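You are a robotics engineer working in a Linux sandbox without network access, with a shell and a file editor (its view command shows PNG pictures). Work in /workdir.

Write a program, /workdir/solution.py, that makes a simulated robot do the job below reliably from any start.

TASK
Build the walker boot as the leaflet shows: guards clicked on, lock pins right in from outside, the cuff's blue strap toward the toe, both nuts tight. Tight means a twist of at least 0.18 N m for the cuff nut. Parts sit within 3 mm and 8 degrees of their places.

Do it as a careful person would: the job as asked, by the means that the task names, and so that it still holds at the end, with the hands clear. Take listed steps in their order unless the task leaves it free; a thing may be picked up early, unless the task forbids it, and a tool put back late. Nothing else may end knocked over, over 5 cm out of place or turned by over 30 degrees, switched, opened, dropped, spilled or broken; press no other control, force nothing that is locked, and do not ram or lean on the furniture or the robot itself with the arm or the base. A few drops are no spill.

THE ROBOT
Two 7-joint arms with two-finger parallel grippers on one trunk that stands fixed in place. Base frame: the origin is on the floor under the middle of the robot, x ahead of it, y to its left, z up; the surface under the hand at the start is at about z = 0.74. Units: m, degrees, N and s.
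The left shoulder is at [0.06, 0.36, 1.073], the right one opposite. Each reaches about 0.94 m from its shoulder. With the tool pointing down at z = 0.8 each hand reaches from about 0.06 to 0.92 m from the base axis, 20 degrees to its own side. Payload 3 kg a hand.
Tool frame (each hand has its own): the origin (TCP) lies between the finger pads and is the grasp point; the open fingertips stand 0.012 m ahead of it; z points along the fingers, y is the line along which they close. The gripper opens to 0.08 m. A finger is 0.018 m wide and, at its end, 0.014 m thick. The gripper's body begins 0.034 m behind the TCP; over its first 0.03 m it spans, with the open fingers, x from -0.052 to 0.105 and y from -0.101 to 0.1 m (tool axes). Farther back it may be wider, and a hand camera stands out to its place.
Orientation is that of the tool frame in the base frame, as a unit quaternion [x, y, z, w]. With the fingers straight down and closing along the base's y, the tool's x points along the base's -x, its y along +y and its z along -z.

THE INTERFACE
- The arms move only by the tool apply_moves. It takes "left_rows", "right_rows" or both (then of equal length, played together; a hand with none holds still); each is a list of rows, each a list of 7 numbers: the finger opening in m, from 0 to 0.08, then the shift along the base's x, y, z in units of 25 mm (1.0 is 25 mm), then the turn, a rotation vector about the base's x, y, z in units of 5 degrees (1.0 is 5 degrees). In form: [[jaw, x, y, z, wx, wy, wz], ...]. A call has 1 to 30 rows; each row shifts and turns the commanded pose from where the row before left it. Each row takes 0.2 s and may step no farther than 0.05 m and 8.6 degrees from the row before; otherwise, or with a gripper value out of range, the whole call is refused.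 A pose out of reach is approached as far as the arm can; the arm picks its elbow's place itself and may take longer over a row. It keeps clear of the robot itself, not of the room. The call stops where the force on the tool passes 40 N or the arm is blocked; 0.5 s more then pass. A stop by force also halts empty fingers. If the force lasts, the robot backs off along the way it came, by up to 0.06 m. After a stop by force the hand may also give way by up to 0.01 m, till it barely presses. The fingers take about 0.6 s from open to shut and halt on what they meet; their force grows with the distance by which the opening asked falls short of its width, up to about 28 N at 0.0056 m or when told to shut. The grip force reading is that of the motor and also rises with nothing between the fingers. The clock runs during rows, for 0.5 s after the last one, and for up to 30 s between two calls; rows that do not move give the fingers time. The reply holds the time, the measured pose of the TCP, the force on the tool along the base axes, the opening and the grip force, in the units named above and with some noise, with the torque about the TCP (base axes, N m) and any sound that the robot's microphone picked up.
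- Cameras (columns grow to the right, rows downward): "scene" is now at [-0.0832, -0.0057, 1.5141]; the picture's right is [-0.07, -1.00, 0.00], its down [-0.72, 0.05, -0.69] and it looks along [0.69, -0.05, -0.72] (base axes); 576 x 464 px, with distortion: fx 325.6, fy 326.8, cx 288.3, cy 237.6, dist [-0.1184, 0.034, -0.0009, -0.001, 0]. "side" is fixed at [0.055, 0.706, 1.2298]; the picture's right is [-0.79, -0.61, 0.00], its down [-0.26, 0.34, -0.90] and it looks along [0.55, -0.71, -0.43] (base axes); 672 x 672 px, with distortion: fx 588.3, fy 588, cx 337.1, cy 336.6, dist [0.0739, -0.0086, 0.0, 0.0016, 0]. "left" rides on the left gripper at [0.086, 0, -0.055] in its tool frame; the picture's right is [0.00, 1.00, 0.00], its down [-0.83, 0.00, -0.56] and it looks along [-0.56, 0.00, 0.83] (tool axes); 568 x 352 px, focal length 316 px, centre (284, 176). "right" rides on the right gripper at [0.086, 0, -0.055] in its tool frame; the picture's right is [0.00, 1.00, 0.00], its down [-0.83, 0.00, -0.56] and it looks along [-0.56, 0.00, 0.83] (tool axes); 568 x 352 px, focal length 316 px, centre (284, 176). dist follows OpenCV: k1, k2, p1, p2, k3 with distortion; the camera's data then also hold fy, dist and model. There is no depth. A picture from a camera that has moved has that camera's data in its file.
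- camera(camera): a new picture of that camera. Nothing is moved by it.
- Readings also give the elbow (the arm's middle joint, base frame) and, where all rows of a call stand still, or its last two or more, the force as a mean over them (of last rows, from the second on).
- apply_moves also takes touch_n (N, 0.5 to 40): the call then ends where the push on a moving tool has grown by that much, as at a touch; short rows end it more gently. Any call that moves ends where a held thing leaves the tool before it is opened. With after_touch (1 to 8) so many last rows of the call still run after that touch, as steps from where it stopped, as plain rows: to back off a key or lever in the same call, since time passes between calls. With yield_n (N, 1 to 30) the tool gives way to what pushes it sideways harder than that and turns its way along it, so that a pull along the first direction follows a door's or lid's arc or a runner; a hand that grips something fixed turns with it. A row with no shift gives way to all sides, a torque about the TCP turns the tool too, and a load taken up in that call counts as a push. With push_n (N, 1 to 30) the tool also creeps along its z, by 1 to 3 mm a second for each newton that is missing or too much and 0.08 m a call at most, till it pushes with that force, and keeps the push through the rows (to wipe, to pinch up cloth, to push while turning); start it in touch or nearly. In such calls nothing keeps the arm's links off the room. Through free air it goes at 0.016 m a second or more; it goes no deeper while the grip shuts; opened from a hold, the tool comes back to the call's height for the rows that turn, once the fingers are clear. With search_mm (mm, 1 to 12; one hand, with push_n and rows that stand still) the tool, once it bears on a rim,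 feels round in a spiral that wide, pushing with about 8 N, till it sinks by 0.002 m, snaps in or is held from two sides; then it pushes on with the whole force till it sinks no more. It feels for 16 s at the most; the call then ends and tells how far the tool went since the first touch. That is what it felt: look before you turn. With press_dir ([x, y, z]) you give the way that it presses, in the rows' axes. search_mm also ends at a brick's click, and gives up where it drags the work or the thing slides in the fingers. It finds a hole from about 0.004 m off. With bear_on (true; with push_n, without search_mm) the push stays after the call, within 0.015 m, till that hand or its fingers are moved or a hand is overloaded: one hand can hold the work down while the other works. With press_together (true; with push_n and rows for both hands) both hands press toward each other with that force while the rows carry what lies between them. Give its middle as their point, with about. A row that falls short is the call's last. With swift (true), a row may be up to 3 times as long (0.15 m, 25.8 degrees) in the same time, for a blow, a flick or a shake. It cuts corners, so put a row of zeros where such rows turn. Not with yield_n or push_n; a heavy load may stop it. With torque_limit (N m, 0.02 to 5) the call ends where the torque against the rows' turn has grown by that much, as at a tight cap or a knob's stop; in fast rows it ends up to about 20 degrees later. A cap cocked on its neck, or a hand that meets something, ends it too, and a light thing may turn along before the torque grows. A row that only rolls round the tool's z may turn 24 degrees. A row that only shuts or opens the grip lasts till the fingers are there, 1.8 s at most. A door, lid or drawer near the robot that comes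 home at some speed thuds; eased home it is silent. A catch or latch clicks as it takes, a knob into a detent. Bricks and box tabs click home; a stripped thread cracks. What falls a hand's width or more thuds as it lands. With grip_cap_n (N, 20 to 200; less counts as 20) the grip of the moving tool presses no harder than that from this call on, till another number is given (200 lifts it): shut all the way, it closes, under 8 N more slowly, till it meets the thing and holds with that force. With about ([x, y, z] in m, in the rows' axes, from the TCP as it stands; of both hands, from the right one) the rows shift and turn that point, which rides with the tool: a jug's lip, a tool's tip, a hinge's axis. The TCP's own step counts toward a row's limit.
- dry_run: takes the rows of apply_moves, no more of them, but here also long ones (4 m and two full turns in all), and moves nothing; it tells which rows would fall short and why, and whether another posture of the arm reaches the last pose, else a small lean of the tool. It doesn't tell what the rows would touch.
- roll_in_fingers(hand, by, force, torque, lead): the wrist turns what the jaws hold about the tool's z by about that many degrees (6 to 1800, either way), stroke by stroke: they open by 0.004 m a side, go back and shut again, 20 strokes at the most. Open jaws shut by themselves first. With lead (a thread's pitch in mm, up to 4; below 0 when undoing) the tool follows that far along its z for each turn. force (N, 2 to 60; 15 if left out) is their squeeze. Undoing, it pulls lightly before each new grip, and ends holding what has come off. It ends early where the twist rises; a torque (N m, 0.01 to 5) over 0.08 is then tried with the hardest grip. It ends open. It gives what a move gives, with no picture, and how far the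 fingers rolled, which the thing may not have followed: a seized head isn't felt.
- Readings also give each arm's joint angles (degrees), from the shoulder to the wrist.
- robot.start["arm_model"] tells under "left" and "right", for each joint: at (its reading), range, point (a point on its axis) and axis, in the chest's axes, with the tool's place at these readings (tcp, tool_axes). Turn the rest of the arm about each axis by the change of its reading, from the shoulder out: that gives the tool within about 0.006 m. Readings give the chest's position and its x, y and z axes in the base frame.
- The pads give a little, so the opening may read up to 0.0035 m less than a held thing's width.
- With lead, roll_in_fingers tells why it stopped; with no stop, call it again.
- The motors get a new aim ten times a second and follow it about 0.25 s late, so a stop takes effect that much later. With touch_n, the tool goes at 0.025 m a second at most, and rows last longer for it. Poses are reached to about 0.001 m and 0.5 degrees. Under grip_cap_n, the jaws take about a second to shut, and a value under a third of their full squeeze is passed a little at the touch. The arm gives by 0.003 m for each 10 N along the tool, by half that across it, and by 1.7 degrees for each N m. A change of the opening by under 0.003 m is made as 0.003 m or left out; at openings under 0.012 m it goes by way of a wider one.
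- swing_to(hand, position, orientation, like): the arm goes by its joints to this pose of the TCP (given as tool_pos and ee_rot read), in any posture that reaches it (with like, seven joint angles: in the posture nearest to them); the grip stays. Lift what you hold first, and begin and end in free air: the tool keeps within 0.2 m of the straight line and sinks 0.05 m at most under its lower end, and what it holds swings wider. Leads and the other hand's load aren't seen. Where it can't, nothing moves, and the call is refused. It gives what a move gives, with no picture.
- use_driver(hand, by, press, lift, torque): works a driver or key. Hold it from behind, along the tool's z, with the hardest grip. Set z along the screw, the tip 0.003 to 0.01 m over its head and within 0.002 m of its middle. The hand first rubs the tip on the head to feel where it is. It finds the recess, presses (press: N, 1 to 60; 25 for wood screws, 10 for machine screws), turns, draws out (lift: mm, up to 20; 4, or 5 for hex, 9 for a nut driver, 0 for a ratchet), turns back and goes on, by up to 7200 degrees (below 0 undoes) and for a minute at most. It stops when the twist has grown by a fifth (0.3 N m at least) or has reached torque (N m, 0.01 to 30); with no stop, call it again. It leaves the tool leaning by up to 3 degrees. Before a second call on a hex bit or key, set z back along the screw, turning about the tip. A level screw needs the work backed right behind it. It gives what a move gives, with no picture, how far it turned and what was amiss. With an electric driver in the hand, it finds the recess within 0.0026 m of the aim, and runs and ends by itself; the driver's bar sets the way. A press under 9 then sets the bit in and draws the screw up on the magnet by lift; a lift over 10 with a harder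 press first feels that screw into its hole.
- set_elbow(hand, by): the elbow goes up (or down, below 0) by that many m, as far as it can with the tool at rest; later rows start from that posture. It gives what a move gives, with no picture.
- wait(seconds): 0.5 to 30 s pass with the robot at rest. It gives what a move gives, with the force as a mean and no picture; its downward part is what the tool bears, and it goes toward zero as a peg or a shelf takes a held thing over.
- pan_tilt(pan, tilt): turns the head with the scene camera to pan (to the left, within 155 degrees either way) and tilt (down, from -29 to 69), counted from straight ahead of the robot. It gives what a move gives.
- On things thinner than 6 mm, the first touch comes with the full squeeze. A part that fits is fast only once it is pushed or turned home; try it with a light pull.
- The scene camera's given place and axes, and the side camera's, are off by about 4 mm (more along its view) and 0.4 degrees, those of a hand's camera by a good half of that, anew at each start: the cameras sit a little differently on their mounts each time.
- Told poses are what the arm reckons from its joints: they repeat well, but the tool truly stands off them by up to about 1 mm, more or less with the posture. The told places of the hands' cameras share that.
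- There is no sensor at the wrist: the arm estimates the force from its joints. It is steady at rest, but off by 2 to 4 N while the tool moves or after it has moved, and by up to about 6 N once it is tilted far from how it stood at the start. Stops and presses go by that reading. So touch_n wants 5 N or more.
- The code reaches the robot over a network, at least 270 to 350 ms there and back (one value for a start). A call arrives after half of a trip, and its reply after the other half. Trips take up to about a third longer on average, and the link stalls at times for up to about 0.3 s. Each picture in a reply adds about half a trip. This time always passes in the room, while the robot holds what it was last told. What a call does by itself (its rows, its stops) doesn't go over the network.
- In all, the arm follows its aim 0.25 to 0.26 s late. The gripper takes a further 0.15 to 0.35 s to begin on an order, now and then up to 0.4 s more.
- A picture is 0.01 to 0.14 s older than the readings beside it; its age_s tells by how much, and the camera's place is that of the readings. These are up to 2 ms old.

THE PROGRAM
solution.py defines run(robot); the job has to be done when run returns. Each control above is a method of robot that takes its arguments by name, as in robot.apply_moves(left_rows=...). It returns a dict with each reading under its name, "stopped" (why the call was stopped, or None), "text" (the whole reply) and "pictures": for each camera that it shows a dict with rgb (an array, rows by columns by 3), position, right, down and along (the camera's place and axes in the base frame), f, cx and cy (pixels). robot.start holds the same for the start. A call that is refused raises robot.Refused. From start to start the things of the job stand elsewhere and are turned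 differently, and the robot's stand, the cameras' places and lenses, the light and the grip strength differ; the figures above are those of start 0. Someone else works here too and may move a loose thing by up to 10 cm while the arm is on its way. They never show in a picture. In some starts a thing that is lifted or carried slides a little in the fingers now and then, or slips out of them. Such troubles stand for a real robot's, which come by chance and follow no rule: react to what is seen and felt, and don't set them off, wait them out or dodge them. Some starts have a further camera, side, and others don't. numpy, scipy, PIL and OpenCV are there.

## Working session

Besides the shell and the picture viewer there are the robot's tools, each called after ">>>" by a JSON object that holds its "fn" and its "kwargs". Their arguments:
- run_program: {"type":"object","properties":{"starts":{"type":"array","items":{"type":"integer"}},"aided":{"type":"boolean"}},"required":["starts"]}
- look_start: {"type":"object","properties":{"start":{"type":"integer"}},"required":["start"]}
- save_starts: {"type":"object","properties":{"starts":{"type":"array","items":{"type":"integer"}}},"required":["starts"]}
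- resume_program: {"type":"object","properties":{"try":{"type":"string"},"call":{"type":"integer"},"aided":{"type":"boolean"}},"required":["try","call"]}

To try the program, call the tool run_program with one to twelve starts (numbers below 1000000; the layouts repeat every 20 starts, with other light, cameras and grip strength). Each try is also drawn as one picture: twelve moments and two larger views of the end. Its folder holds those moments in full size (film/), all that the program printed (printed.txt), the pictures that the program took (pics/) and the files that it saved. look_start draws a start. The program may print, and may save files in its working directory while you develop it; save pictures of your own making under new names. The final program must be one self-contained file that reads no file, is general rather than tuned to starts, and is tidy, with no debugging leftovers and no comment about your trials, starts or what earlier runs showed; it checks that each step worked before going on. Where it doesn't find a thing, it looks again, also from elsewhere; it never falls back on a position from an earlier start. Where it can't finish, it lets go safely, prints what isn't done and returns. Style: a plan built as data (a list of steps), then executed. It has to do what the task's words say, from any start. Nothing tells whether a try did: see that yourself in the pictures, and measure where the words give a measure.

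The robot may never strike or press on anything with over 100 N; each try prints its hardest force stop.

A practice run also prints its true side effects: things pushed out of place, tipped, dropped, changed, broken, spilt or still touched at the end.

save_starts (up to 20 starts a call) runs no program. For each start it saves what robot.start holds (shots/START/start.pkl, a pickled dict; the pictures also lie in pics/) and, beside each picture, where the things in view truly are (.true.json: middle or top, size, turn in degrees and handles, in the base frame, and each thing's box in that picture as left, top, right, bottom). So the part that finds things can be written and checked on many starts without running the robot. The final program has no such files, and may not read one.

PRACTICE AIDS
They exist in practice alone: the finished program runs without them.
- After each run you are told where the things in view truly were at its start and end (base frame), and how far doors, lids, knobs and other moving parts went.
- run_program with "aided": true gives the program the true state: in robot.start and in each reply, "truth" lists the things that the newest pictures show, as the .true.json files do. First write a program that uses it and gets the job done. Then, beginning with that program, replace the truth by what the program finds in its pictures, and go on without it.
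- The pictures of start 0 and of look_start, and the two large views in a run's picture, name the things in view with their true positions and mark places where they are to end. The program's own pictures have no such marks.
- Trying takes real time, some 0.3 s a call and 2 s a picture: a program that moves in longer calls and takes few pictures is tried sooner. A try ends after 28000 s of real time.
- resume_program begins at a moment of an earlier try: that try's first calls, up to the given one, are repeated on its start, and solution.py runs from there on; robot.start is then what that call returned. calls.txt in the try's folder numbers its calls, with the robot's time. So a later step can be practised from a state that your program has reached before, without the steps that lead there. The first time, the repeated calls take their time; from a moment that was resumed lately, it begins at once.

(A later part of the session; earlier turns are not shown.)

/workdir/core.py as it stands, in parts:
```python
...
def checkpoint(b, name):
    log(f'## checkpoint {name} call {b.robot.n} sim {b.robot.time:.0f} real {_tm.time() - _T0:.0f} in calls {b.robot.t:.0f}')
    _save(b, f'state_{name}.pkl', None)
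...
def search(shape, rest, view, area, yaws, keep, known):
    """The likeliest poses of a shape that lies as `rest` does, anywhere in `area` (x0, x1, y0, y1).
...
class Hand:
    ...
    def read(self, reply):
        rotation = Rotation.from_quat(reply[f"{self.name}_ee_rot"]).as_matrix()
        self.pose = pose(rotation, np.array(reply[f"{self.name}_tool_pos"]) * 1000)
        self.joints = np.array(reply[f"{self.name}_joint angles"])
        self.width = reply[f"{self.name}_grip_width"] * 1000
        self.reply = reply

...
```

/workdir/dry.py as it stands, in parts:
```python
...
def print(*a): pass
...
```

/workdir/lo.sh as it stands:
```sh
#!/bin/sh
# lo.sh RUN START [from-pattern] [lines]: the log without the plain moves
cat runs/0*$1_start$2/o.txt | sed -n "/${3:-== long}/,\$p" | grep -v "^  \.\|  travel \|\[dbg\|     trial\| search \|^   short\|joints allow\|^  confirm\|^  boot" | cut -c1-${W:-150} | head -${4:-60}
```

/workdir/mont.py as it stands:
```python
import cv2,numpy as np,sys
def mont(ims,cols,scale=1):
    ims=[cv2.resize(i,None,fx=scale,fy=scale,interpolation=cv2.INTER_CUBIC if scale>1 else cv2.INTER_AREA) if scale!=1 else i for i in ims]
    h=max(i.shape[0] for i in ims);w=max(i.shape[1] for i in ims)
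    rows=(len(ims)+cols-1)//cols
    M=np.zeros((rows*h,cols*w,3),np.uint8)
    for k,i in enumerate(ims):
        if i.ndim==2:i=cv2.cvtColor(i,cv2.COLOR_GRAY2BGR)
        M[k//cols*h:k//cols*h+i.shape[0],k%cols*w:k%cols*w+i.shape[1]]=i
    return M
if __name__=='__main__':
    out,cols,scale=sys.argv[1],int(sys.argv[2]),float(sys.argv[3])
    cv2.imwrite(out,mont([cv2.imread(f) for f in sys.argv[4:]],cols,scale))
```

>>> {"fn": "run_program", "kwargs": {"starts": [35,36,37,38,39,40,41,42,43,44]}}

```text
start 35: the program ran to its end; ended at 1536 s after 583 calls; force stops 0; side effects: none; picture: runs/035_start35/film.png
truly, at the start (base frame, m): boot sole middle [0.66, -0.009, 0.773], turned -72.0 degrees; long heel wedge middle [0.59, -0.312, 0.755], turned -83.0 degrees; middle heel wedge middle [0.608, -0.401, 0.755], turned -83.0 degrees; short heel wedge middle [0.589, -0.222, 0.753], turned -83.0 degrees; forefoot cushion middle [0.72, -0.204, 0.753], turned -83.0 degrees; calf cuff middle [0.773, 0.372, 0.77], turned -23.0 degrees; boot upright middle [0.537, 0.358, 0.764], turned -43.0 degrees; lock pin middle [0.52, 0.219, 0.757], turned -97.0 degrees; boot upright middle [0.604, 0.35, 0.764], turned -43.0 degrees; lock pin middle [0.587, 0.211, 0.757], turned -97.0 degrees; toe guard middle [0.774, -0.339, 0.761], turned -83.0 degrees; heel guard middle [0.684, -0.332, 0.768], turned 106.0 degrees; cuff nut middle [0.671, 0.23, 0.757], turned 173.0 degrees; cuff nut middle [0.726, 0.224, 0.757], turned 173.0 degrees; boot left board middle [0.636, 0.31, 0.75], turned -97.0 degrees
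truly, at the end (base frame, m): boot sole middle [0.663, -0.01, 0.773], turned -73.0 degrees; long heel wedge middle [0.737, 0.013, 0.775], turned -73.0 degrees; middle heel wedge middle [0.744, 0.015, 0.786], turned -72.0 degrees; short heel wedge middle [0.747, 0.016, 0.795], turned -73.0 degrees; forefoot cushion middle [0.615, -0.025, 0.773], turned -75.0 degrees; calf cuff middle [0.736, 0.012, 0.91], turned -72.0 degrees; boot upright middle [0.753, -0.04, 0.857], turned -73.0 degrees; lock pin middle [0.755, -0.049, 0.79], turned 107.0 degrees; boot upright middle [0.719, 0.066, 0.857], turned -74.0 degrees; lock pin middle [0.717, 0.073, 0.79], turned -73.0 degrees; toe guard middle [0.55, -0.045, 0.781], turned -73.0 degrees; heel guard middle [0.781, 0.027, 0.788], turned -73.0 degrees; cuff nut middle [0.753, -0.04, 0.942], turned -38.0 degrees; cuff nut middle [0.719, 0.066, 0.942], turned 145.0 degrees
heel guard: the heel guard does not sit right

start 36: the program ran to its end; ended at 1455 s after 568 calls; force stops 0; side effects: none; picture: runs/035_start36/film.png
truly, at the start (base frame, m): boot sole middle [0.594, 0.037, 0.773], turned -87.0 degrees; long heel wedge middle [0.551, -0.298, 0.755], turned -86.0 degrees; middle heel wedge middle [0.546, -0.387, 0.755], turned 11.0 degrees; short heel wedge middle [0.554, -0.208, 0.753], turned -86.0 degrees; forefoot cushion middle [0.685, -0.196, 0.753], turned -86.0 degrees; calf cuff middle [0.719, 0.443, 0.77], turned 81.0 degrees; boot upright middle [0.494, 0.354, 0.764], turned -28.0 degrees; lock pin middle [0.517, 0.216, 0.757], turned -81.0 degrees; boot upright middle [0.561, 0.366, 0.764], turned -28.0 degrees; lock pin middle [0.584, 0.228, 0.757], turned -81.0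 degrees; toe guard middle [0.733, -0.304, 0.761], turned 104.0 degrees; heel guard middle [0.657, -0.338, 0.768], turned -86.0 degrees; cuff nut middle [0.659, 0.269, 0.757], turned -171.0 degrees; cuff nut middle [0.713, 0.279, 0.757], turned -171.0 degrees; boot left board middle [0.602, 0.336, 0.75], turned -81.0 degrees; boot right board middle [0.627, -0.292, 0.744], turned -86.0 degrees
truly, at the end (base frame, m): boot sole middle [0.594, 0.042, 0.773], turned -86.0 degrees; long heel wedge middle [0.671, 0.049, 0.775], turned -86.0 degrees; middle heel wedge middle [0.678, 0.05, 0.786], turned -86.0 degrees; short heel wedge middle [0.68, 0.05, 0.795], turned -86.0 degrees; forefoot cushion middle [0.544, 0.038, 0.773], turned -86.0 degrees; calf cuff middle [0.67, 0.048, 0.91], turned -84.0 degrees; boot upright middle [0.675, -0.007, 0.857], turned -86.0 degrees; lock pin middle [0.675, -0.016, 0.79], turned 94.0 degrees; boot upright middle [0.666, 0.104, 0.857], turned -87.0 degrees; lock pin middle [0.666, 0.112, 0.79], turned -86.0 degrees; toe guard middle [0.476, 0.033, 0.781], turned -86.0 degrees; heel guard middle [0.717, 0.052, 0.788], turned -86.0 degrees; cuff nut middle [0.675, -0.007, 0.942], turned 151.0 degrees; cuff nut middle [0.666, 0.104, 0.942], turned -178.0 degrees
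right lock pin: the lock pin does not enter its hole

start 37: the program ran to its end; ended at 1681 s after 658 calls; force stops 0; side effects: none; picture: runs/035_start37/film.png
truly, at the start (base frame, m): boot sole middle [0.581, -0.149, 0.773], turned -84.0 degrees; long heel wedge middle [0.548, -0.436, 0.755], turned -80.0 degrees; middle heel wedge middle [0.48, -0.579, 0.747], turned -141.0 degrees; short heel wedge middle [0.542, -0.346, 0.753], turned -80.0 degrees; forefoot cushion middle [0.729, -0.35, 0.753], turned -79.0 degrees; calf cuff middle [0.74, 0.203, 0.769], turned -12.0 degrees; boot upright middle [0.489, 0.195, 0.764], turned -31.0 degrees; lock pin middle [0.483, 0.055, 0.757], turned -92.0 degrees; boot upright middle [0.557, 0.192, 0.764], turned -31.0 degrees; lock pin middle [0.551, 0.053, 0.757], turned -92.0 degrees; toe guard middle [0.734, -0.452, 0.761], turned -80.0 degrees; heel guard middle [0.658, -0.466, 0.768], turned -80.0 degrees; cuff nut middle [0.633, 0.078, 0.757], turned 178.0 degrees; cuff nut middle [0.688, 0.076, 0.757], turned 178.0 degrees; boot right board middle [0.624, -0.423, 0.744], turned -80.0 degrees; boot left board middle [0.591, 0.155, 0.75], turned -92.0 degrees
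truly, at the end (base frame, m): boot sole middle [0.583, -0.151, 0.773], turned -85.0 degrees; long heel wedge middle [0.661, -0.144, 0.775], turned -85.0 degrees; middle heel wedge middle [0.668, -0.144, 0.786], turned -86.0 degrees; short heel wedge middle [0.67, -0.143, 0.795], turned -85.0 degrees; forefoot cushion middle [0.533, -0.156, 0.773], turned -85.0 degrees; calf cuff middle [0.66, -0.144, 0.91], turned -85.0 degrees; boot upright middle [0.665, -0.2, 0.857], turned -85.0 degrees; lock pin middle [0.654, -0.081, 0.79], turned -85.0 degrees; boot upright middle [0.655, -0.089, 0.857], turned -86.0 degrees; lock pin middle [0.666, -0.208, 0.79], turned 95.0 degrees; toe guard middle [0.466, -0.162, 0.781], turned -85.0 degrees; heel guard middle [0.707, -0.14, 0.788], turned -85.0 degrees; cuff nut middle [0.665, -0.2, 0.942], turned 121.0 degrees; cuff nut middle [0.655, -0.089, 0.942], turned 143.0 degrees; boot right board middle [0.623, -0.425, 0.744], turned -79.0 degrees
long wedge: the long wedge has to be gripped anew
long wedge: the long wedge has to be gripped anew
middle wedge: the right hand was stopped: stopped in row 17 (right hand): the held thing left the tool; the commanded po

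start 38: the program ran to its end; ended at 1444 s after 568 calls; force stops 0; side effects: none; picture: runs/035_start38/film.png
truly, at the start (base frame, m): boot sole middle [0.493, -0.061, 0.773], turned -75.0 degrees; long heel wedge middle [0.42, -0.377, 0.755], turned 81.0 degrees; middle heel wedge middle [0.443, -0.49, 0.755], turned -58.0 degrees; short heel wedge middle [0.439, -0.262, 0.753], turned -89.0 degrees; forefoot cushion middle [0.571, -0.257, 0.753], turned -89.0 degrees; calf cuff middle [0.604, 0.35, 0.77], turned -14.0 degrees; boot upright middle [0.404, 0.303, 0.764], turned -36.0 degrees; lock pin middle [0.4, 0.163, 0.757], turned -92.0 degrees; boot upright middle [0.472, 0.301, 0.764], turned -36.0 degrees; lock pin middle [0.468, 0.161, 0.757], turned -92.0 degrees; toe guard middle [0.612, -0.396, 0.761], turned -89.0 degrees; heel guard middle [0.535, -0.398, 0.768], turned -89.0 degrees; cuff nut middle [0.55, 0.188, 0.757], turned 178.0 degrees; cuff nut middle [0.605, 0.186, 0.757], turned 178.0 degrees; boot left board middle [0.507, 0.264, 0.75], turned -92.0 degrees; boot right board middle [0.508, -0.35, 0.744], turned -89.0 degrees
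truly, at the end (base frame, m): boot sole middle [0.494, -0.062, 0.773], turned -75.0 degrees; long heel wedge middle [0.57, -0.041, 0.775], turned -75.0 degrees; middle heel wedge middle [0.576, -0.039, 0.786], turned -74.0 degrees; short heel wedge middle [0.579, -0.039, 0.795], turned -75.0 degrees; forefoot cushion middle [0.447, -0.075, 0.773], turned -75.0 degrees; calf cuff middle [0.569, -0.042, 0.91], turned -74.0 degrees; boot upright middle [0.584, -0.096, 0.857], turned -76.0 degrees; lock pin middle [0.585, -0.103, 0.79], turned 105.0 degrees; boot upright middle [0.554, 0.012, 0.857], turned -76.0 degrees; lock pin middle [0.552, 0.02, 0.79], turned -75.0 degrees; toe guard middle [0.38, -0.093, 0.781], turned -75.0 degrees; heel guard middle [0.614, -0.029, 0.788], turned -75.0 degrees; cuff nut middle [0.584, -0.096, 0.942], turned 148.0 degrees; cuff nut middle [0.554, 0.012, 0.942], turned 137.0 degrees; boot right board middle [0.508, -0.35, 0.744], turned -89.0 degrees
middle wedge: the middle wedge slipped out of the fingers

start 39: the program ran to its end; ended at 1626 s after 610 calls; force stops 0; side effects: none; picture: runs/035_start39/film.png
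truly, at the start (base frame, m): boot sole middle [0.576, -0.045, 0.773], turned -114.0 degrees; long heel wedge middle [0.44, -0.341, 0.755], turned 68.0 degrees; middle heel wedge middle [0.432, -0.445, 0.755], turned -82.0 degrees; short heel wedge middle [0.498, -0.255, 0.753], turned -90.0 degrees; forefoot cushion middle [0.63, -0.253, 0.753], turned -90.0 degrees; calf cuff middle [0.618, 0.413, 0.77], turned 139.0 degrees; boot upright middle [0.427, 0.361, 0.764], turned -37.0 degrees; lock pin middle [0.42, 0.221, 0.757], turned -93.0 degrees; boot upright middle [0.494, 0.358, 0.764], turned -37.0 degrees; lock pin middle [0.488, 0.218, 0.757], turned -93.0 degrees; toe guard middle [0.668, -0.393, 0.761], turned -90.0 degrees; heel guard middle [0.581, -0.399, 0.768], turned -66.0 degrees; cuff nut middle [0.57, 0.243, 0.757], turned 177.0 degrees; cuff nut middle [0.625, 0.241, 0.757], turned 177.0 degrees; boot left board middle [0.529, 0.32, 0.75], turned -93.0 degrees; boot right board middle [0.565, -0.345, 0.744], turned -90.0 degrees
truly, at the end (base frame, m): boot sole middle [0.579, -0.045, 0.773], turned -113.0 degrees; long heel wedge middle [0.65, -0.076, 0.775], turned -114.0 degrees; middle heel wedge middle [0.657, -0.078, 0.786], turned -114.0 degrees; short heel wedge middle [0.659, -0.08, 0.795], turned -114.0 degrees; forefoot cushion middle [0.533, -0.025, 0.773], turned 66.0 degrees; calf cuff middle [0.65, -0.075, 0.91], turned -113.0 degrees; boot upright middle [0.628, -0.127, 0.857], turned -114.0 degrees; lock pin middle [0.624, -0.134, 0.79], turned 67.0 degrees; boot upright middle [0.672, -0.024, 0.857], turned -115.0 degrees; lock pin middle [0.675, -0.017, 0.79], turned -114.0 degrees; toe guard middle [0.471, 0.002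, 0.781], turned -113.0 degrees; heel guard middle [0.693, -0.094, 0.788], turned -113.0 degrees; cuff nut middle [0.628, -0.127, 0.942], turned 123.0 degrees; cuff nut middle [0.672, -0.024, 0.942], turned 123.0 degrees; boot left board middle [0.529, 0.32, 0.75], turned -93.0 degrees; boot right board middle [0.565, -0.345, 0.744], turned -90.0 degrees
toe guard: the toe guard does not enter its seat

start 40: the program ran to its end; ended at 1625 s after 647 calls; force stops 0; side effects: none; picture: runs/035_start40/film.png
truly, at the start (base frame, m): boot sole middle [0.627, -0.054, 0.773], turned -75.0 degrees; long heel wedge middle [0.518, -0.408, 0.755], turned -106.0 degrees; middle heel wedge middle [0.529, -0.51, 0.755], turned 53.0 degrees; short heel wedge middle [0.549, -0.313, 0.753], turned -88.0 degrees; forefoot cushion middle [0.68, -0.307, 0.753], turned -88.0 degrees; calf cuff middle [0.675, 0.315, 0.77], turned -96.0 degrees; boot upright middle [0.498, 0.316, 0.764], turned -33.0 degrees; lock pin middle [0.484, 0.177, 0.757], turned -96.0 degrees; boot upright middle [0.566, 0.309, 0.764], turned -33.0 degrees; lock pin middle [0.552, 0.17, 0.757], turned -96.0 degrees; toe guard middle [0.723, -0.445, 0.761], turned -88.0 degrees; heel guard middle [0.646, -0.448, 0.768], turned -88.0 degrees; cuff nut middle [0.636, 0.191, 0.757], turned 174.0 degrees; cuff nut middle [0.69, 0.185, 0.757], turned 174.0 degrees; boot right board middle [0.618, -0.401, 0.744], turned -88.0 degrees; boot left board middle [0.598, 0.27, 0.75], turned -96.0 degrees
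truly, at the end (base frame, m): boot sole middle [0.629, -0.054, 0.773], turned -76.0 degrees; long heel wedge middle [0.704, -0.035, 0.775], turned -76.0 degrees; middle heel wedge middle [0.711, -0.033, 0.786], turned -76.0 degrees; short heel wedge middle [0.713, -0.033, 0.795], turned -76.0 degrees; forefoot cushion middle [0.581, -0.067, 0.773], turned -76.0 degrees; calf cuff middle [0.704, -0.036, 0.91], turned -75.0 degrees; boot upright middle [0.718, -0.089, 0.857], turned -76.0 degrees; lock pin middle [0.719, -0.097, 0.79], turned 104.0 degrees; boot upright middle [0.689, 0.019, 0.857], turned -77.0 degrees; lock pin middle [0.688, 0.026, 0.79], turned -76.0 degrees; toe guard middle [0.515, -0.083, 0.781], turned -76.0 degrees; heel guard middle [0.749, -0.024, 0.788], turned -76.0 degrees; cuff nut middle [0.718, -0.089, 0.942], turned -61.0 degrees; cuff nut middle [0.69, 0.019, 0.942], turned 129.0 degrees; boot right board middle [0.618, -0.401, 0.744], turned -88.0 degrees
heel guard: the heel guard is not where it was
toe guard: the toe guard slipped out of the fingers

start 41: the program ran to its end; ended at 376 s after 193 calls; force stops 0; side effects: none; picture: runs/035_start41/film.png
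truly, at the start (base frame, m): boot sole middle [0.588, -0.089, 0.773], turned -98.0 degrees; long heel wedge middle [0.476, -0.386, 0.755], turned -89.0 degrees; middle heel wedge middle [0.449, -0.499, 0.755], turned -169.0 degrees; short heel wedge middle [0.485, -0.296, 0.753], turned -89.0 degrees; forefoot cushion middle [0.617, -0.292, 0.753], turned -89.0 degrees; calf cuff middle [0.735, 0.303, 0.768], turned -173.0 degrees; boot upright middle [0.466, 0.283, 0.764], turned -29.0 degrees; lock pin middle [0.459, 0.143, 0.757], turned -93.0 degrees; boot upright middle [0.534, 0.28, 0.764], turned -29.0 degrees; lock pin middle [0.526, 0.14, 0.757], turned -93.0 degrees; toe guard middle [0.672, -0.406, 0.761], turned 149.0 degrees; heel guard middle [0.58, -0.433, 0.768], turned -89.0 degrees; cuff nut middle [0.609, 0.164, 0.757], turned 177.0 degrees; cuff nut middle [0.664, 0.162, 0.757], turned 177.0 degrees; boot left board middle [0.568, 0.242, 0.75], turned -93.0 degrees; boot right board middle [0.553, -0.385, 0.744], turned -89.0 degrees
truly, at the end (base frame, m): boot sole middle [0.588, -0.089, 0.773], turned -98.0 degrees; long heel wedge middle [0.665, -0.1, 0.775], turned -98.0 degrees; middle heel wedge middle [0.672, -0.101, 0.786], turned -98.0 degrees; short heel wedge middle [0.582, -0.215, 0.746], turned -96.0 degrees; forefoot cushion middle [0.538, -0.082, 0.773], turned -98.0 degrees; calf cuff middle [0.735, 0.303, 0.768], turned -173.0 degrees; boot upright middle [0.466, 0.283, 0.764], turned -29.0 degrees; lock pin middle [0.459, 0.143, 0.757], turned -93.0 degrees; boot upright middle [0.534, 0.28, 0.764], turned -29.0 degrees; lock pin middle [0.526, 0.14, 0.757], turned -93.0 degrees; toe guard middle [0.672, -0.406, 0.761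], turned 149.0 degrees; heel guard middle [0.58, -0.433, 0.768], turned -89.0 degrees; cuff nut middle [0.609, 0.164, 0.757], turned 177.0 degrees; cuff nut middle [0.664, 0.162, 0.757], turned 177.0 degrees; boot right board middle [0.553, -0.385, 0.744], turned -89.0 degrees; boot leaflet middle [0.907, -0.102, 0.873], turned -96.0 degrees
middle wedge: the middle wedge slipped out of the fingers
short wedge: the short wedge slipped out of the fingers
END at 3 Hopeless('no hand can take the short wedge as it lies')

start 42: the program ran to its end; ended at 467 s after 234 calls; force stops 0; side effects: none; picture: runs/035_start42/film.png
truly, at the start (base frame, m): boot sole middle [0.475, 0.054, 0.773], turned -110.0 degrees; long heel wedge middle [0.401, -0.283, 0.755], turned -95.0 degrees; middle heel wedge middle [0.358, -0.396, 0.755], turned 118.0 degrees; short heel wedge middle [0.418, -0.195, 0.753], turned -95.0 degrees; forefoot cushion middle [0.55, -0.204, 0.753], turned -95.0 degrees; calf cuff middle [0.532, 0.449, 0.77], turned -11.0 degrees; boot upright middle [0.337, 0.41, 0.764], turned -34.0 degrees; lock pin middle [0.335, 0.27, 0.757], turned -91.0 degrees; boot upright middle [0.405, 0.409, 0.764], turned -34.0 degrees; lock pin middle [0.403, 0.269, 0.757], turned -91.0 degrees; toe guard middle [0.576, -0.346, 0.761], turned -95.0 degrees; heel guard middle [0.499, -0.34, 0.768], turned -95.0 degrees; cuff nut middle [0.484, 0.296, 0.757], turned 179.0 degrees; cuff nut middle [0.539, 0.295, 0.757], turned 179.0 degrees; boot leaflet middle [0.81, -0.052, 0.873], turned -94.0 degrees; boot left board middle [0.44, 0.372, 0.75], turned -91.0 degrees
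truly, at the end (base frame, m): boot sole middle [0.475, 0.052, 0.773], turned -110.0 degrees; long heel wedge middle [0.548, 0.026, 0.775], turned -110.0 degrees; middle heel wedge middle [0.555, 0.024, 0.786], turned -110.0 degrees; short heel wedge middle [0.558, 0.023, 0.795], turned -110.0 degrees; forefoot cushion middle [0.428, 0.069, 0.773], turned 70.0 degrees; calf cuff middle [0.532, 0.449, 0.77], turned -11.0 degrees; boot upright middle [0.337, 0.41, 0.764], turned -34.0 degrees; lock pin middle [0.335, 0.27, 0.757], turned -91.0 degrees; boot upright middle [0.405, 0.409, 0.764], turned -34.0 degrees; lock pin middle [0.403, 0.269, 0.757], turned -91.0 degrees; toe guard middle [0.579, -0.346, 0.761], turned -95.0 degrees; heel guard middle [0.531, -0.335, 0.774], turned -75.0 degrees; cuff nut middle [0.484, 0.296, 0.757], turned 179.0 degrees; cuff nut middle [0.539, 0.295, 0.757], turned 179.0 degrees; boot leaflet middle [0.81, -0.052, 0.873], turned -94.0 degrees; boot right board middle [0.478, -0.29, 0.744], turned -95.0 degrees
heel guard: the heel guard slipped out of the fingers
END at 4 Hopeless('the heel guard is nowhere to be seen')

start 43: the program ran to its end; ended at 1557 s after 587 calls; force stops 0; side effects: none; picture: runs/035_start43/film.png
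truly, at the start (base frame, m): boot sole middle [0.594, -0.077, 0.773], turned -88.0 degrees; long heel wedge middle [0.554, -0.353, 0.755], turned -86.0 degrees; middle heel wedge middle [0.549, -0.48, 0.755], turned -6.0 degrees; short heel wedge middle [0.558, -0.262, 0.753], turned -86.0 degrees; forefoot cushion middle [0.689, -0.251, 0.753], turned -86.0 degrees; calf cuff middle [0.746, 0.312, 0.77], turned 72.0 degrees; boot upright middle [0.535, 0.326, 0.764], turned -50.0 degrees; lock pin middle [0.495, 0.192, 0.757], turned -107.0 degrees; boot upright middle [0.601, 0.307, 0.764], turned -50.0 degrees; lock pin middle [0.561, 0.173, 0.757], turned -107.0 degrees; toe guard middle [0.737, -0.388, 0.761], turned -86.0 degrees; heel guard middle [0.66, -0.393, 0.768], turned -86.0 degrees; cuff nut middle [0.646, 0.177, 0.757], turned 163.0 degrees; cuff nut middle [0.699, 0.161, 0.757], turned 163.0 degrees; boot left board middle [0.625, 0.262, 0.75], turned -107.0 degrees; boot right board middle [0.631, -0.347, 0.744], turned -86.0 degrees
truly, at the end (base frame, m): boot sole middle [0.597, -0.077, 0.773], turned -87.0 degrees; long heel wedge middle [0.674, -0.073, 0.775], turned -87.0 degrees; middle heel wedge middle [0.681, -0.073, 0.786], turned -87.0 degrees; short heel wedge middle [0.683, -0.073, 0.795], turned -87.0 degrees; forefoot cushion middle [0.547, -0.08, 0.773], turned -88.0 degrees; calf cuff middle [0.673, -0.074, 0.91], turned -86.0 degrees; boot upright middle [0.677, -0.129, 0.857], turned -88.0 degrees; lock pin middle [0.677, -0.137, 0.79], turned 92.0 degrees; boot upright middle [0.671, -0.018, 0.857], turned -88.0 degrees; lock pin middle [0.67, -0.01, 0.79], turned -88.0 degrees; toe guard middle [0.479, -0.083, 0.781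], turned -87.0 degrees; heel guard middle [0.72, -0.072, 0.788], turned -87.0 degrees; cuff nut middle [0.677, -0.129, 0.942], turned 47.0 degrees; cuff nut middle [0.671, -0.019, 0.942], turned 113.0 degrees

start 44: the program ran to its end; ended at 483 s after 237 calls; force stops 0; side effects: none; picture: runs/035_start44/film.png
truly, at the start (base frame, m): boot sole middle [0.573, -0.127, 0.773], turned -70.0 degrees; long heel wedge middle [0.423, -0.514, 0.755], turned -47.0 degrees; middle heel wedge middle [0.505, -0.618, 0.755], turned 112.0 degrees; short heel wedge middle [0.493, -0.397, 0.753], turned -88.0 degrees; forefoot cushion middle [0.625, -0.391, 0.753], turned -88.0 degrees; calf cuff middle [0.714, 0.231, 0.769], turned -164.0 degrees; boot upright middle [0.468, 0.194, 0.764], turned -37.0 degrees; lock pin middle [0.455, 0.055, 0.757], turned -96.0 degrees; boot upright middle [0.536, 0.188, 0.764], turned -37.0 degrees; lock pin middle [0.523, 0.048, 0.757], turned -96.0 degrees; toe guard middle [0.654, -0.533, 0.761], turned 86.0 degrees; heel guard middle [0.591, -0.532, 0.768], turned -88.0 degrees; cuff nut middle [0.606, 0.069, 0.757], turned 174.0 degrees; cuff nut middle [0.661, 0.064, 0.757], turned 174.0 degrees; boot left board middle [0.569, 0.148, 0.75], turned -96.0 degrees; boot right board middle [0.563, -0.485, 0.744], turned -88.0 degrees
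truly, at the end (base frame, m): boot sole middle [0.573, -0.127, 0.773], turned -70.0 degrees; long heel wedge middle [0.646, -0.1, 0.775], turned -70.0 degrees; middle heel wedge middle [0.656, -0.097, 0.789], turned -70.0 degrees; short heel wedge middle [0.493, -0.396, 0.753], turned -88.0 degrees; forefoot cushion middle [0.526, -0.144, 0.773], turned -70.0 degrees; calf cuff middle [0.714, 0.231, 0.769], turned -164.0 degrees; boot upright middle [0.468, 0.194, 0.764], turned -37.0 degrees; lock pin middle [0.455, 0.055, 0.757], turned -96.0 degrees; boot upright middle [0.536, 0.188, 0.764], turned -37.0 degrees; lock pin middle [0.523, 0.048, 0.757], turned -96.0 degrees; toe guard middle [0.654, -0.533, 0.761], turned 86.0 degrees; heel guard middle [0.591, -0.532, 0.768], turned -88.0 degrees; cuff nut middle [0.606, 0.069, 0.757], turned 174.0 degrees; cuff nut middle [0.661, 0.064, 0.757], turned 174.0 degrees; boot leaflet middle [0.877, -0.199, 0.873], turned -90.0 degrees; boot left board middle [0.569, 0.148, 0.75], turned -96.0 degrees
long wedge: the long wedge has to be gripped anew
long wedge: the right hand was stopped: stopped in row 8 (right hand): the held thing left the tool; the commanded pose 
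middle wedge: the middle wedge does not sit right
middle wedge: the middle wedge was not gripped
END at 2 Hopeless('the middle wedge is nowhere to be seen')
```

```bash
cd /workdir; cp -r src src_ctx5a
tail -c 600 runs/035_start44/printed.txt; for s in 35 36 37 38 39 40 41 42 43 44; do echo "--- $s"; grep -h "TROUBLE\|missed\|no click\|relay" runs/035_start$s/o.txt | cut -c1-110; grep -h "measure held" runs/035_start$s/o.txt | awk -F'[][]' '{n=split($6,a," "); m=0; for(i=1;i<=n;i++){v=a[i]<0?-a[i]:a[i]; if(v>m)m=v}; if (m>2.5) print "   slid", $2, $6, $7}'; done
```

```text
long wedge: the long wedge has to be gripped anew
long wedge: the right hand was stopped: stopped in row 8 (right hand): the held thing left the tool; the commanded pose 
middle wedge: the middle wedge does not sit right
middle wedge: the middle wedge was not gripped
END at 2 Hopeless('the middle wedge is nowhere to be seen')
--- 35
!! TROUBLE the heel guard does not sit right
  relay to (659.3,-136.2,748.9) yaw 107.3 tilt 0.0
  relay to (656.6,-127.7,740.0) yaw -72.7 tilt 0.0
--- 36
!! TROUBLE the lock pin does not enter its hole
--- 37
!! missed lock pin
!! missed lock pin
!! TROUBLE the long wedge has to be gripped anew
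!! TROUBLE the long wedge has to be gripped anew
  relay to (566.5,-458.0,748.0) yaw -84.2 tilt 0.0
!! TROUBLE the right hand was stopped: stopped in row 17 (right hand): the held thing left the tool; the comma
   slid 0.93, 0.86 -0.39 -0.27  0.95 -0.11 -6.66 -0.28  n 9
   slid 0.87, 0.55 -0.54 -0.26  3.04  0.03 -3.01 -0.13  n 15
   slid 0.8, 0.62 -0.13 -0.23  1.95 -0.   -2.75 -0.13  n 6
--- 38
!! TROUBLE the middle wedge slipped out of the fingers
   slid 0.8, 0.69 -0.18  0.05  6.01  0.02  1.48  0.08  n 6
--- 39
!! TROUBLE the toe guard does not enter its seat
   slid 0.88, 0.7 -0.07 -0.31  6.16  0.21  1.62 -0.11  n 2
   slid 0.76, 0.77  0.33 -0.1   3.66  0.13 -3.45 -0.05  n 1
   slid 0.9, 0.8 -0.87 -0.2   2.73  0.09  6.11  0.05  n 1
   slid 0.72, 0.71  0.56  0.06  3.57 -0.14  0.05  0.08  n 1
   slid 0.96, 0.86 -0.91 -0.08  1.07 -0.18 -4.37 -0.07  n 1
--- 40
!! TROUBLE the heel guard is not where it was
!! TROUBLE the toe guard slipped out of the fingers
  relay to (735.5,-149.8,749.2) yaw 104.4 tilt 0.0
  relay to (616.6,-171.6,739.9) yaw -75.6 tilt 0.0
   slid 0.87, 0.88 -0.04  0.21  4.68 -0.04  1.69  0.23  n 1
   slid 0.96, 0.87  0.09 -0.03  0.45  0.1  -5.19 -0.22  n 1
   slid 0.83, 0.84  0.24 -0.42  3.51 -0.03  0.    0.62  n 1
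--- 41
!! TROUBLE the middle wedge slipped out of the fingers
!! TROUBLE the short wedge slipped out of the fingers
--- 42
  relay to (398.2,-77.4,739.8) yaw -110.3 tilt 0.0
!! TROUBLE the heel guard slipped out of the fingers
--- 43
  relay to (658.3,-250.7,756.9) yaw 92.7 tilt 0.0
  relay to (521.8,-251.2,747.9) yaw -87.2 tilt 0.0
--- 44
!! TROUBLE the long wedge has to be gripped anew
!! TROUBLE the right hand was stopped: stopped in row 8 (right hand): the held thing left the tool; the comman
!! TROUBLE the middle wedge does not sit right
!! TROUBLE the middle wedge was not gripped
   slid 0.92, 0.74  0.28  0.21  4.69 -0.2  -1.53  0.28  n 1
```

```bash
cd /workdir && for s in 37 38 40 41 42 44; do echo "--- $s"; grep -B3 "TROUBLE.*\(slipped\|left the\)" runs/035_start$s/o.txt | cut -c1-150; done; grep "\[dbg" runs/035_start42/o.txt | tail -8 | tr -d '\n'; grep "\[dbg" runs/035_start41/o.txt | tail -4 | tr -d '\n';  grep "\[dbg" runs/035_start44/o.txt | tail -22 | tr -d '\n'
```

```text
--- 37
  .416 right apply [4]  [ 479.6 -578.9  787.8] off [-0.4 -0.3 -0.4] F [0.2, -1.7, 0.0] w 54.9  
  travel right h 40 to [ 559. -459.  796.]
   421 right apply [17]  [ 557.7 -460.1  796.1] off [0. 0. 0.] F [-0.3, -1.4, 0.4] w 32.9 stopped in row 17 (right hand): the held thing left the tool
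!! TROUBLE the right hand was stopped: stopped in row 17 (right hand): the held thing left the tool; the commanded pose is now the measured one
--- 38
  .237 right apply [4]  [ 443.2 -490.4  790.1] off [ 0.1  0.4 -0.1] F [1.0, 0.7, -2.0] w 55.0  
  travel right h 100 to [575. -38. 827.]
   242 right apply [22]  [ 585.4 -179.4  839.8] off [0. 0. 0.] F [0.8, 1.7, -1.3] w 0.0 stopped in row 17 (right hand): the held thing left the tool s
!! TROUBLE the middle wedge slipped out of the fingers
--- 40
  .436 right apply [4]  [ 705.2 -445.6  802.9] off [-0.3  0.4 -0.3] F [0.8, 0.8, 0.3] w 12.2  
  travel right h 85 to [498. -88. 818.]
   440 right apply [18]  [ 590.6 -180.5  825.1] off [0. 0. 0.] F [1.2, -0.4, 2.5] w 0.0 stopped in row 13 (right hand): the held thing left the tool s
!! TROUBLE the toe guard slipped out of the fingers
--- 41
  .239 right apply [4]  [ 449.3 -499.6  792.5] off [ 0.2 -0.6  0.6] F [1.1, -1.0, -0.1] w 55.5  
  travel right h 100 to [ 672. -102.  828.]
   243 right apply [21]  [ 634.  -271.1  840.9] off [0. 0. 0.] F [0.1, -1.4, -0.8] w 0.0 stopped in row 15 (right hand): the held thing left the tool 
!! TROUBLE the middle wedge slipped out of the fingers
--
  .344 left swing []  [ 399.8  520.2 1110. ] off [-0.2  0.2  0. ] F [0.3, 0.6, -0.1] w 80.2  
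  travel right h 115 to [ 674. -102.  835.]
   347 right apply [15]  [ 615.4 -180.7  855.1] off [0. 0. 0.] F [0.5, -0.5, -1.1] w 0.0 stopped in row 11 (right hand): the held thing left the tool 
!! TROUBLE the short wedge slipped out of the fingers
--- 42
  .410 right apply [4]  [ 510.1 -341.2  819.3] off [ 0.1 -0.1  0.2] F [-1.4, 2.0, -1.7] w 12.1  
  travel right h 130 to [601.   6. 834.]
   412 right apply [17]  [ 532.6 -307.6  869.9] off [0. 0. 0.] F [-1.7, 0.1, -0.1] w 0.0 stopped in row 4 (right hand): the held thing left the tool s
!! TROUBLE the heel guard slipped out of the fingers
--- 44
  .209 right apply [4]  [ 396.6 -536.2  785.8] off [-0.3 -0.1 -0.6] F [0.2, 0.1, 0.4] w 55.2  
  travel right h 100 to [ 612. -112.  816.]
   212 right apply [25]  [ 472.5 -479.8  839.3] off [0. 0. 0.] F [-0.6, 0.7, -1.2] w 32.8 stopped in row 8 (right hand): the held thing left the tool 
!! TROUBLE the right hand was stopped: stopped in row 8 (right hand): the held thing left the tool; the commanded pose is now the measured one
   [dbg 24 pick]   [dbg 25 find]   [dbg 26 find]   [dbg 27 find]   [dbg 28 find]   [dbg 29 find]   [dbg 30 find]   [dbg 31 find]   [dbg 22 pick]   [dbg 23 find]   [dbg 24 examine]   [dbg 25 examine]   [dbg 15 pick]   [dbg 16 measure]   [dbg 17 measure]   [dbg 18 inspect]   [dbg 19 inspect]   [dbg 20 pick]   [dbg 21 measure]   [dbg 22 measure]   [dbg 23 measure]   [dbg 24 measure]   [dbg 25 inspect]   [dbg 26 inspect]   [dbg 27 inspect]   [dbg 28 inspect]   [dbg 29 pick]   [dbg 30 find]   [dbg 31 find]   [dbg 32 find]   [dbg 33 find]   [dbg 34 find]   [dbg 35 find]   [dbg 36 find]
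```

```bash
cd /workdir && python3 mont.py v/a.png 3 0.45 runs/035_start42/dbg/02[56].jpg runs/035_start41/dbg/024.jpg runs/035_start44/dbg/02[345].jpg runs/035_start44/dbg/02[789].jpg;  W=200 sh lo.sh 35 44 "== middle" 22
```

```text
== middle wedge
  choose middle wedge: right grip 1 twin [0. 0. 0.] cost 0.64 q [-26.  15.  -4. 134.   3.  32. -55.] [  21.   33.    3.  105.   -3.   42. -174.]
  measure held [0.92, 0.74] [180, 154] [ 0.28  0.21  4.69 -0.2  -1.53  0.28] n 1
  measure held [0.81, 0.64] [182, 155] [-0.35  0.09 -0.26  0.11 -1.63 -0.09] n 2
  inspect middle wedge off [-0.14  2.56  3.44 -4.65  0.63  0.04] share [0.85, 0.85, 0.86] [(232, 186), (219, 204)] colour 0.97
  inspect middle wedge off [-0.06  2.32  3.57 -5.48  0.59  0.39] share [0.79, 0.8, 0.79] [(273, 226), (264, 202)] colour 0.97
!! TROUBLE the middle wedge does not sit right
  choose middle wedge: right grip 14 twin [0. 0. 0.] cost 1.28 q [  9.  23.   1. 122.  -1.  34.  -9.] [ 22.  31.   2. 108.  -1.  41.   5.]
  choose middle wedge: right grip 0 twin [0. 0. 0.] cost 0.77 q [  8.  18.   2. 132.  -1.  30. -10.] [ 22.  33.   2. 105.  -1.  42.   5.]
  choose middle wedge: right grip 1 twin [0. 0. 0.] cost 0.75 q [  10.   33.    2.  105.   -1.   42. -128.] [  21.   33.    3.  105.   -3.   42. -174.]
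  choose middle wedge: right grip 0 twin [0. 0. 0.] cost 1.80 q [ 10.  33.   1. 105.  -1.  42. -68.] [ 22.  33.   2. 105.  -1.  42.   5.]
  choose middle wedge: right grip 28 twin [0. 0. 0.] cost 1.80 q [  9.  26.   1. 117.  -0.  36.  50.] [ 22.  35.   2. 101.  -1.  44.   5.]
  choose middle wedge: right grip 0 twin [0. 0. 0.] cost 0.58 q [  9.  25.   1. 119.  -1.  36. -69.] [ 22.  33.   2. 105.  -1.  42.   5.]
  choose middle wedge: right grip 0 twin [0. 0. 0.] cost 0.68 q [  9.  18.   1. 132.  -0.  30.  50.] [ 22.  33.   2. 105.  -1.  42.   5.]
  choose middle wedge: right grip 0 twin [0. 0. 0.] cost 0.55 q [  8.  18.   1. 132.  -1.  31. -70.] [ 22.  33.   2. 105.  -1.  42.   5.]
  choose middle wedge: right grip 42 twin [0. 0. 0.] cost 4.59 q [22. 33.  2. 96. -0. 56.  3.] [ 22.  32.   2. 105.  -1.  43.   5.]
   421 right apply [5] {'touch_n': 12} [657.3 -94.7 819.1] off [0. 0. 0.] F [1.0, 0.6, -0.8] w 60.0 TOUCH 3 
!! TROUBLE the middle wedge was not gripped
Traceback (most recent call last):
  File "solution.py", line 1834, in run
    b.do(step)
    ~~~~^^^^^^
```

View /workdir/v/a.png

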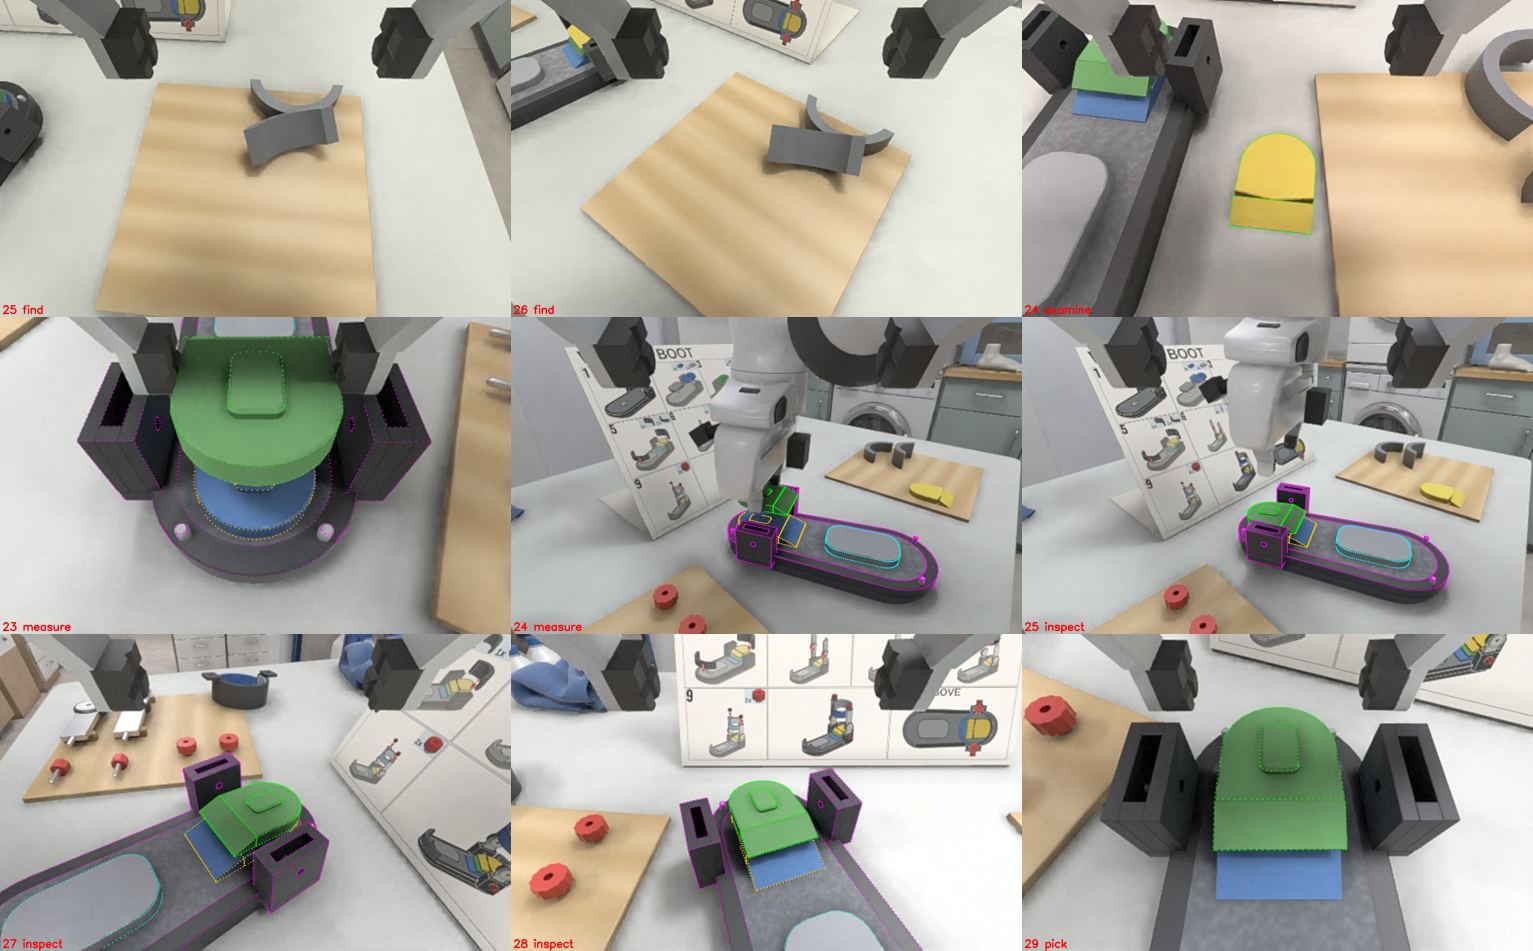

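```bash
cd /workdir && cat > tro.py <<'EOF'
"""tro.py RUN: per start, the steps with slides and troubles"""
import sys,glob,re
for d in sorted(sum((glob.glob(f'runs/0*{r}_start*') for r in sys.argv[1:]),[])):
    out=[];step='survey';last=''
    try: L=open(d+'/o.txt').read().split('\n')
    except: continue
    for l in L:
        if l.startswith('== '): step=''.join(w[:3] if i==0 else w[0] for i,w in enumerate(l[3:].split()))
        m=re.search(r'measure held \[.*?\] \[.*?\] \[(.*?)\]',l)
        if m:
            v=[float(x) for x in m[1].split()]
            if max(map(abs,v))>2.2: out.append(f'{step}:slid({v[2]:.0f},{v[4]:.0f})')
        if l.startswith('!! '):
            t=l[3:].replace('TROUBLE ','').replace('the ','')
            t='DROP' if 'slipped' in t or 'left tool' in t else t[-26:]
            out.append(f'{step}:{t}')
        if 'relay to' in l: out.append(f'{step}:relay')
        if l.startswith('## checkpoint'): last=l[14:].split(' real')[0]
    print(d[5:],'|',last,'|','; '.join(out))
EOF
python3 tro.py 31 35
```

```text
031_start31 | end call 161 sim 323 | cus:slid(1,2); show:eft hand finds no free way; show:eft hand finds no free way; show:eft hand finds no free way; show:eft hand finds no free way; show:eft hand finds no free way; show:eft hand finds no free way; show:eft hand finds no free way; show:eft hand finds no free way
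031_start32 | end call 64 sim 123 | 
031_start33 | end call 405 sim 754 | cus:slid(5,-3); cus:slid(3,-4); cus:as slid too far in fingers; cus:slid(4,-3); cus:cushion does not sit right; heeg:relay
031_start34 | end call 79 sim 150 | lonw:eft hand finds no free way; lonw:eft hand finds no free way; lonw:eft hand finds no free way; lonw:eft hand finds no free way; lonw:eft hand finds no free way; lonw:eft hand finds no free way; lonw:eft hand finds no free way; lonw:eft hand finds no free way
035_start35 | 13 call 581 sim 1526 | heeg:l guard does not sit right; riglp:relay; rign:relay
035_start36 | 13 call 566 sim 1447 | riglp:in does not enter its hole
035_start37 | 13 call 655 sim 1668 | survey:missed lock pin; survey:missed lock pin; lonw:dge has to be gripped anew; lonw:dge has to be gripped anew; lonw:slid(-1,2); midw:relay; midw:DROP; rigu:slid(1,-7); leflp:slid(3,-3); riglp:slid(2,-3)
035_start38 | 13 call 566 sim 1435 | midw:DROP; midw:slid(6,1)
035_start39 | 13 call 607 sim 1615 | midw:slid(6,2); show:slid(4,-3); show:slid(3,6); toeg:slid(4,0); toeg:rd does not enter its seat; lefu:slid(1,-4)
035_start40 | 13 call 645 sim 1615 | show:slid(5,2); heeg: guard is not where it was; toeg:DROP; lefu:slid(0,-5); riglp:relay; riglp:slid(2,-2); cuf:slid(4,0); rign:relay
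035_start41 | end call 193 sim 375 | midw:DROP; show:DROP
035_start42 | end call 234 sim 467 | lonw:relay; heeg:DROP
035_start43 | 13 call 584 sim 1546 | riglp:relay; rign:relay
035_start44 | end call 237 sim 483 | lonw:dge has to be gripped anew; lonw:DROP; midw:slid(5,-2); midw:e wedge does not sit right; midw:ddle wedge was not gripped
```

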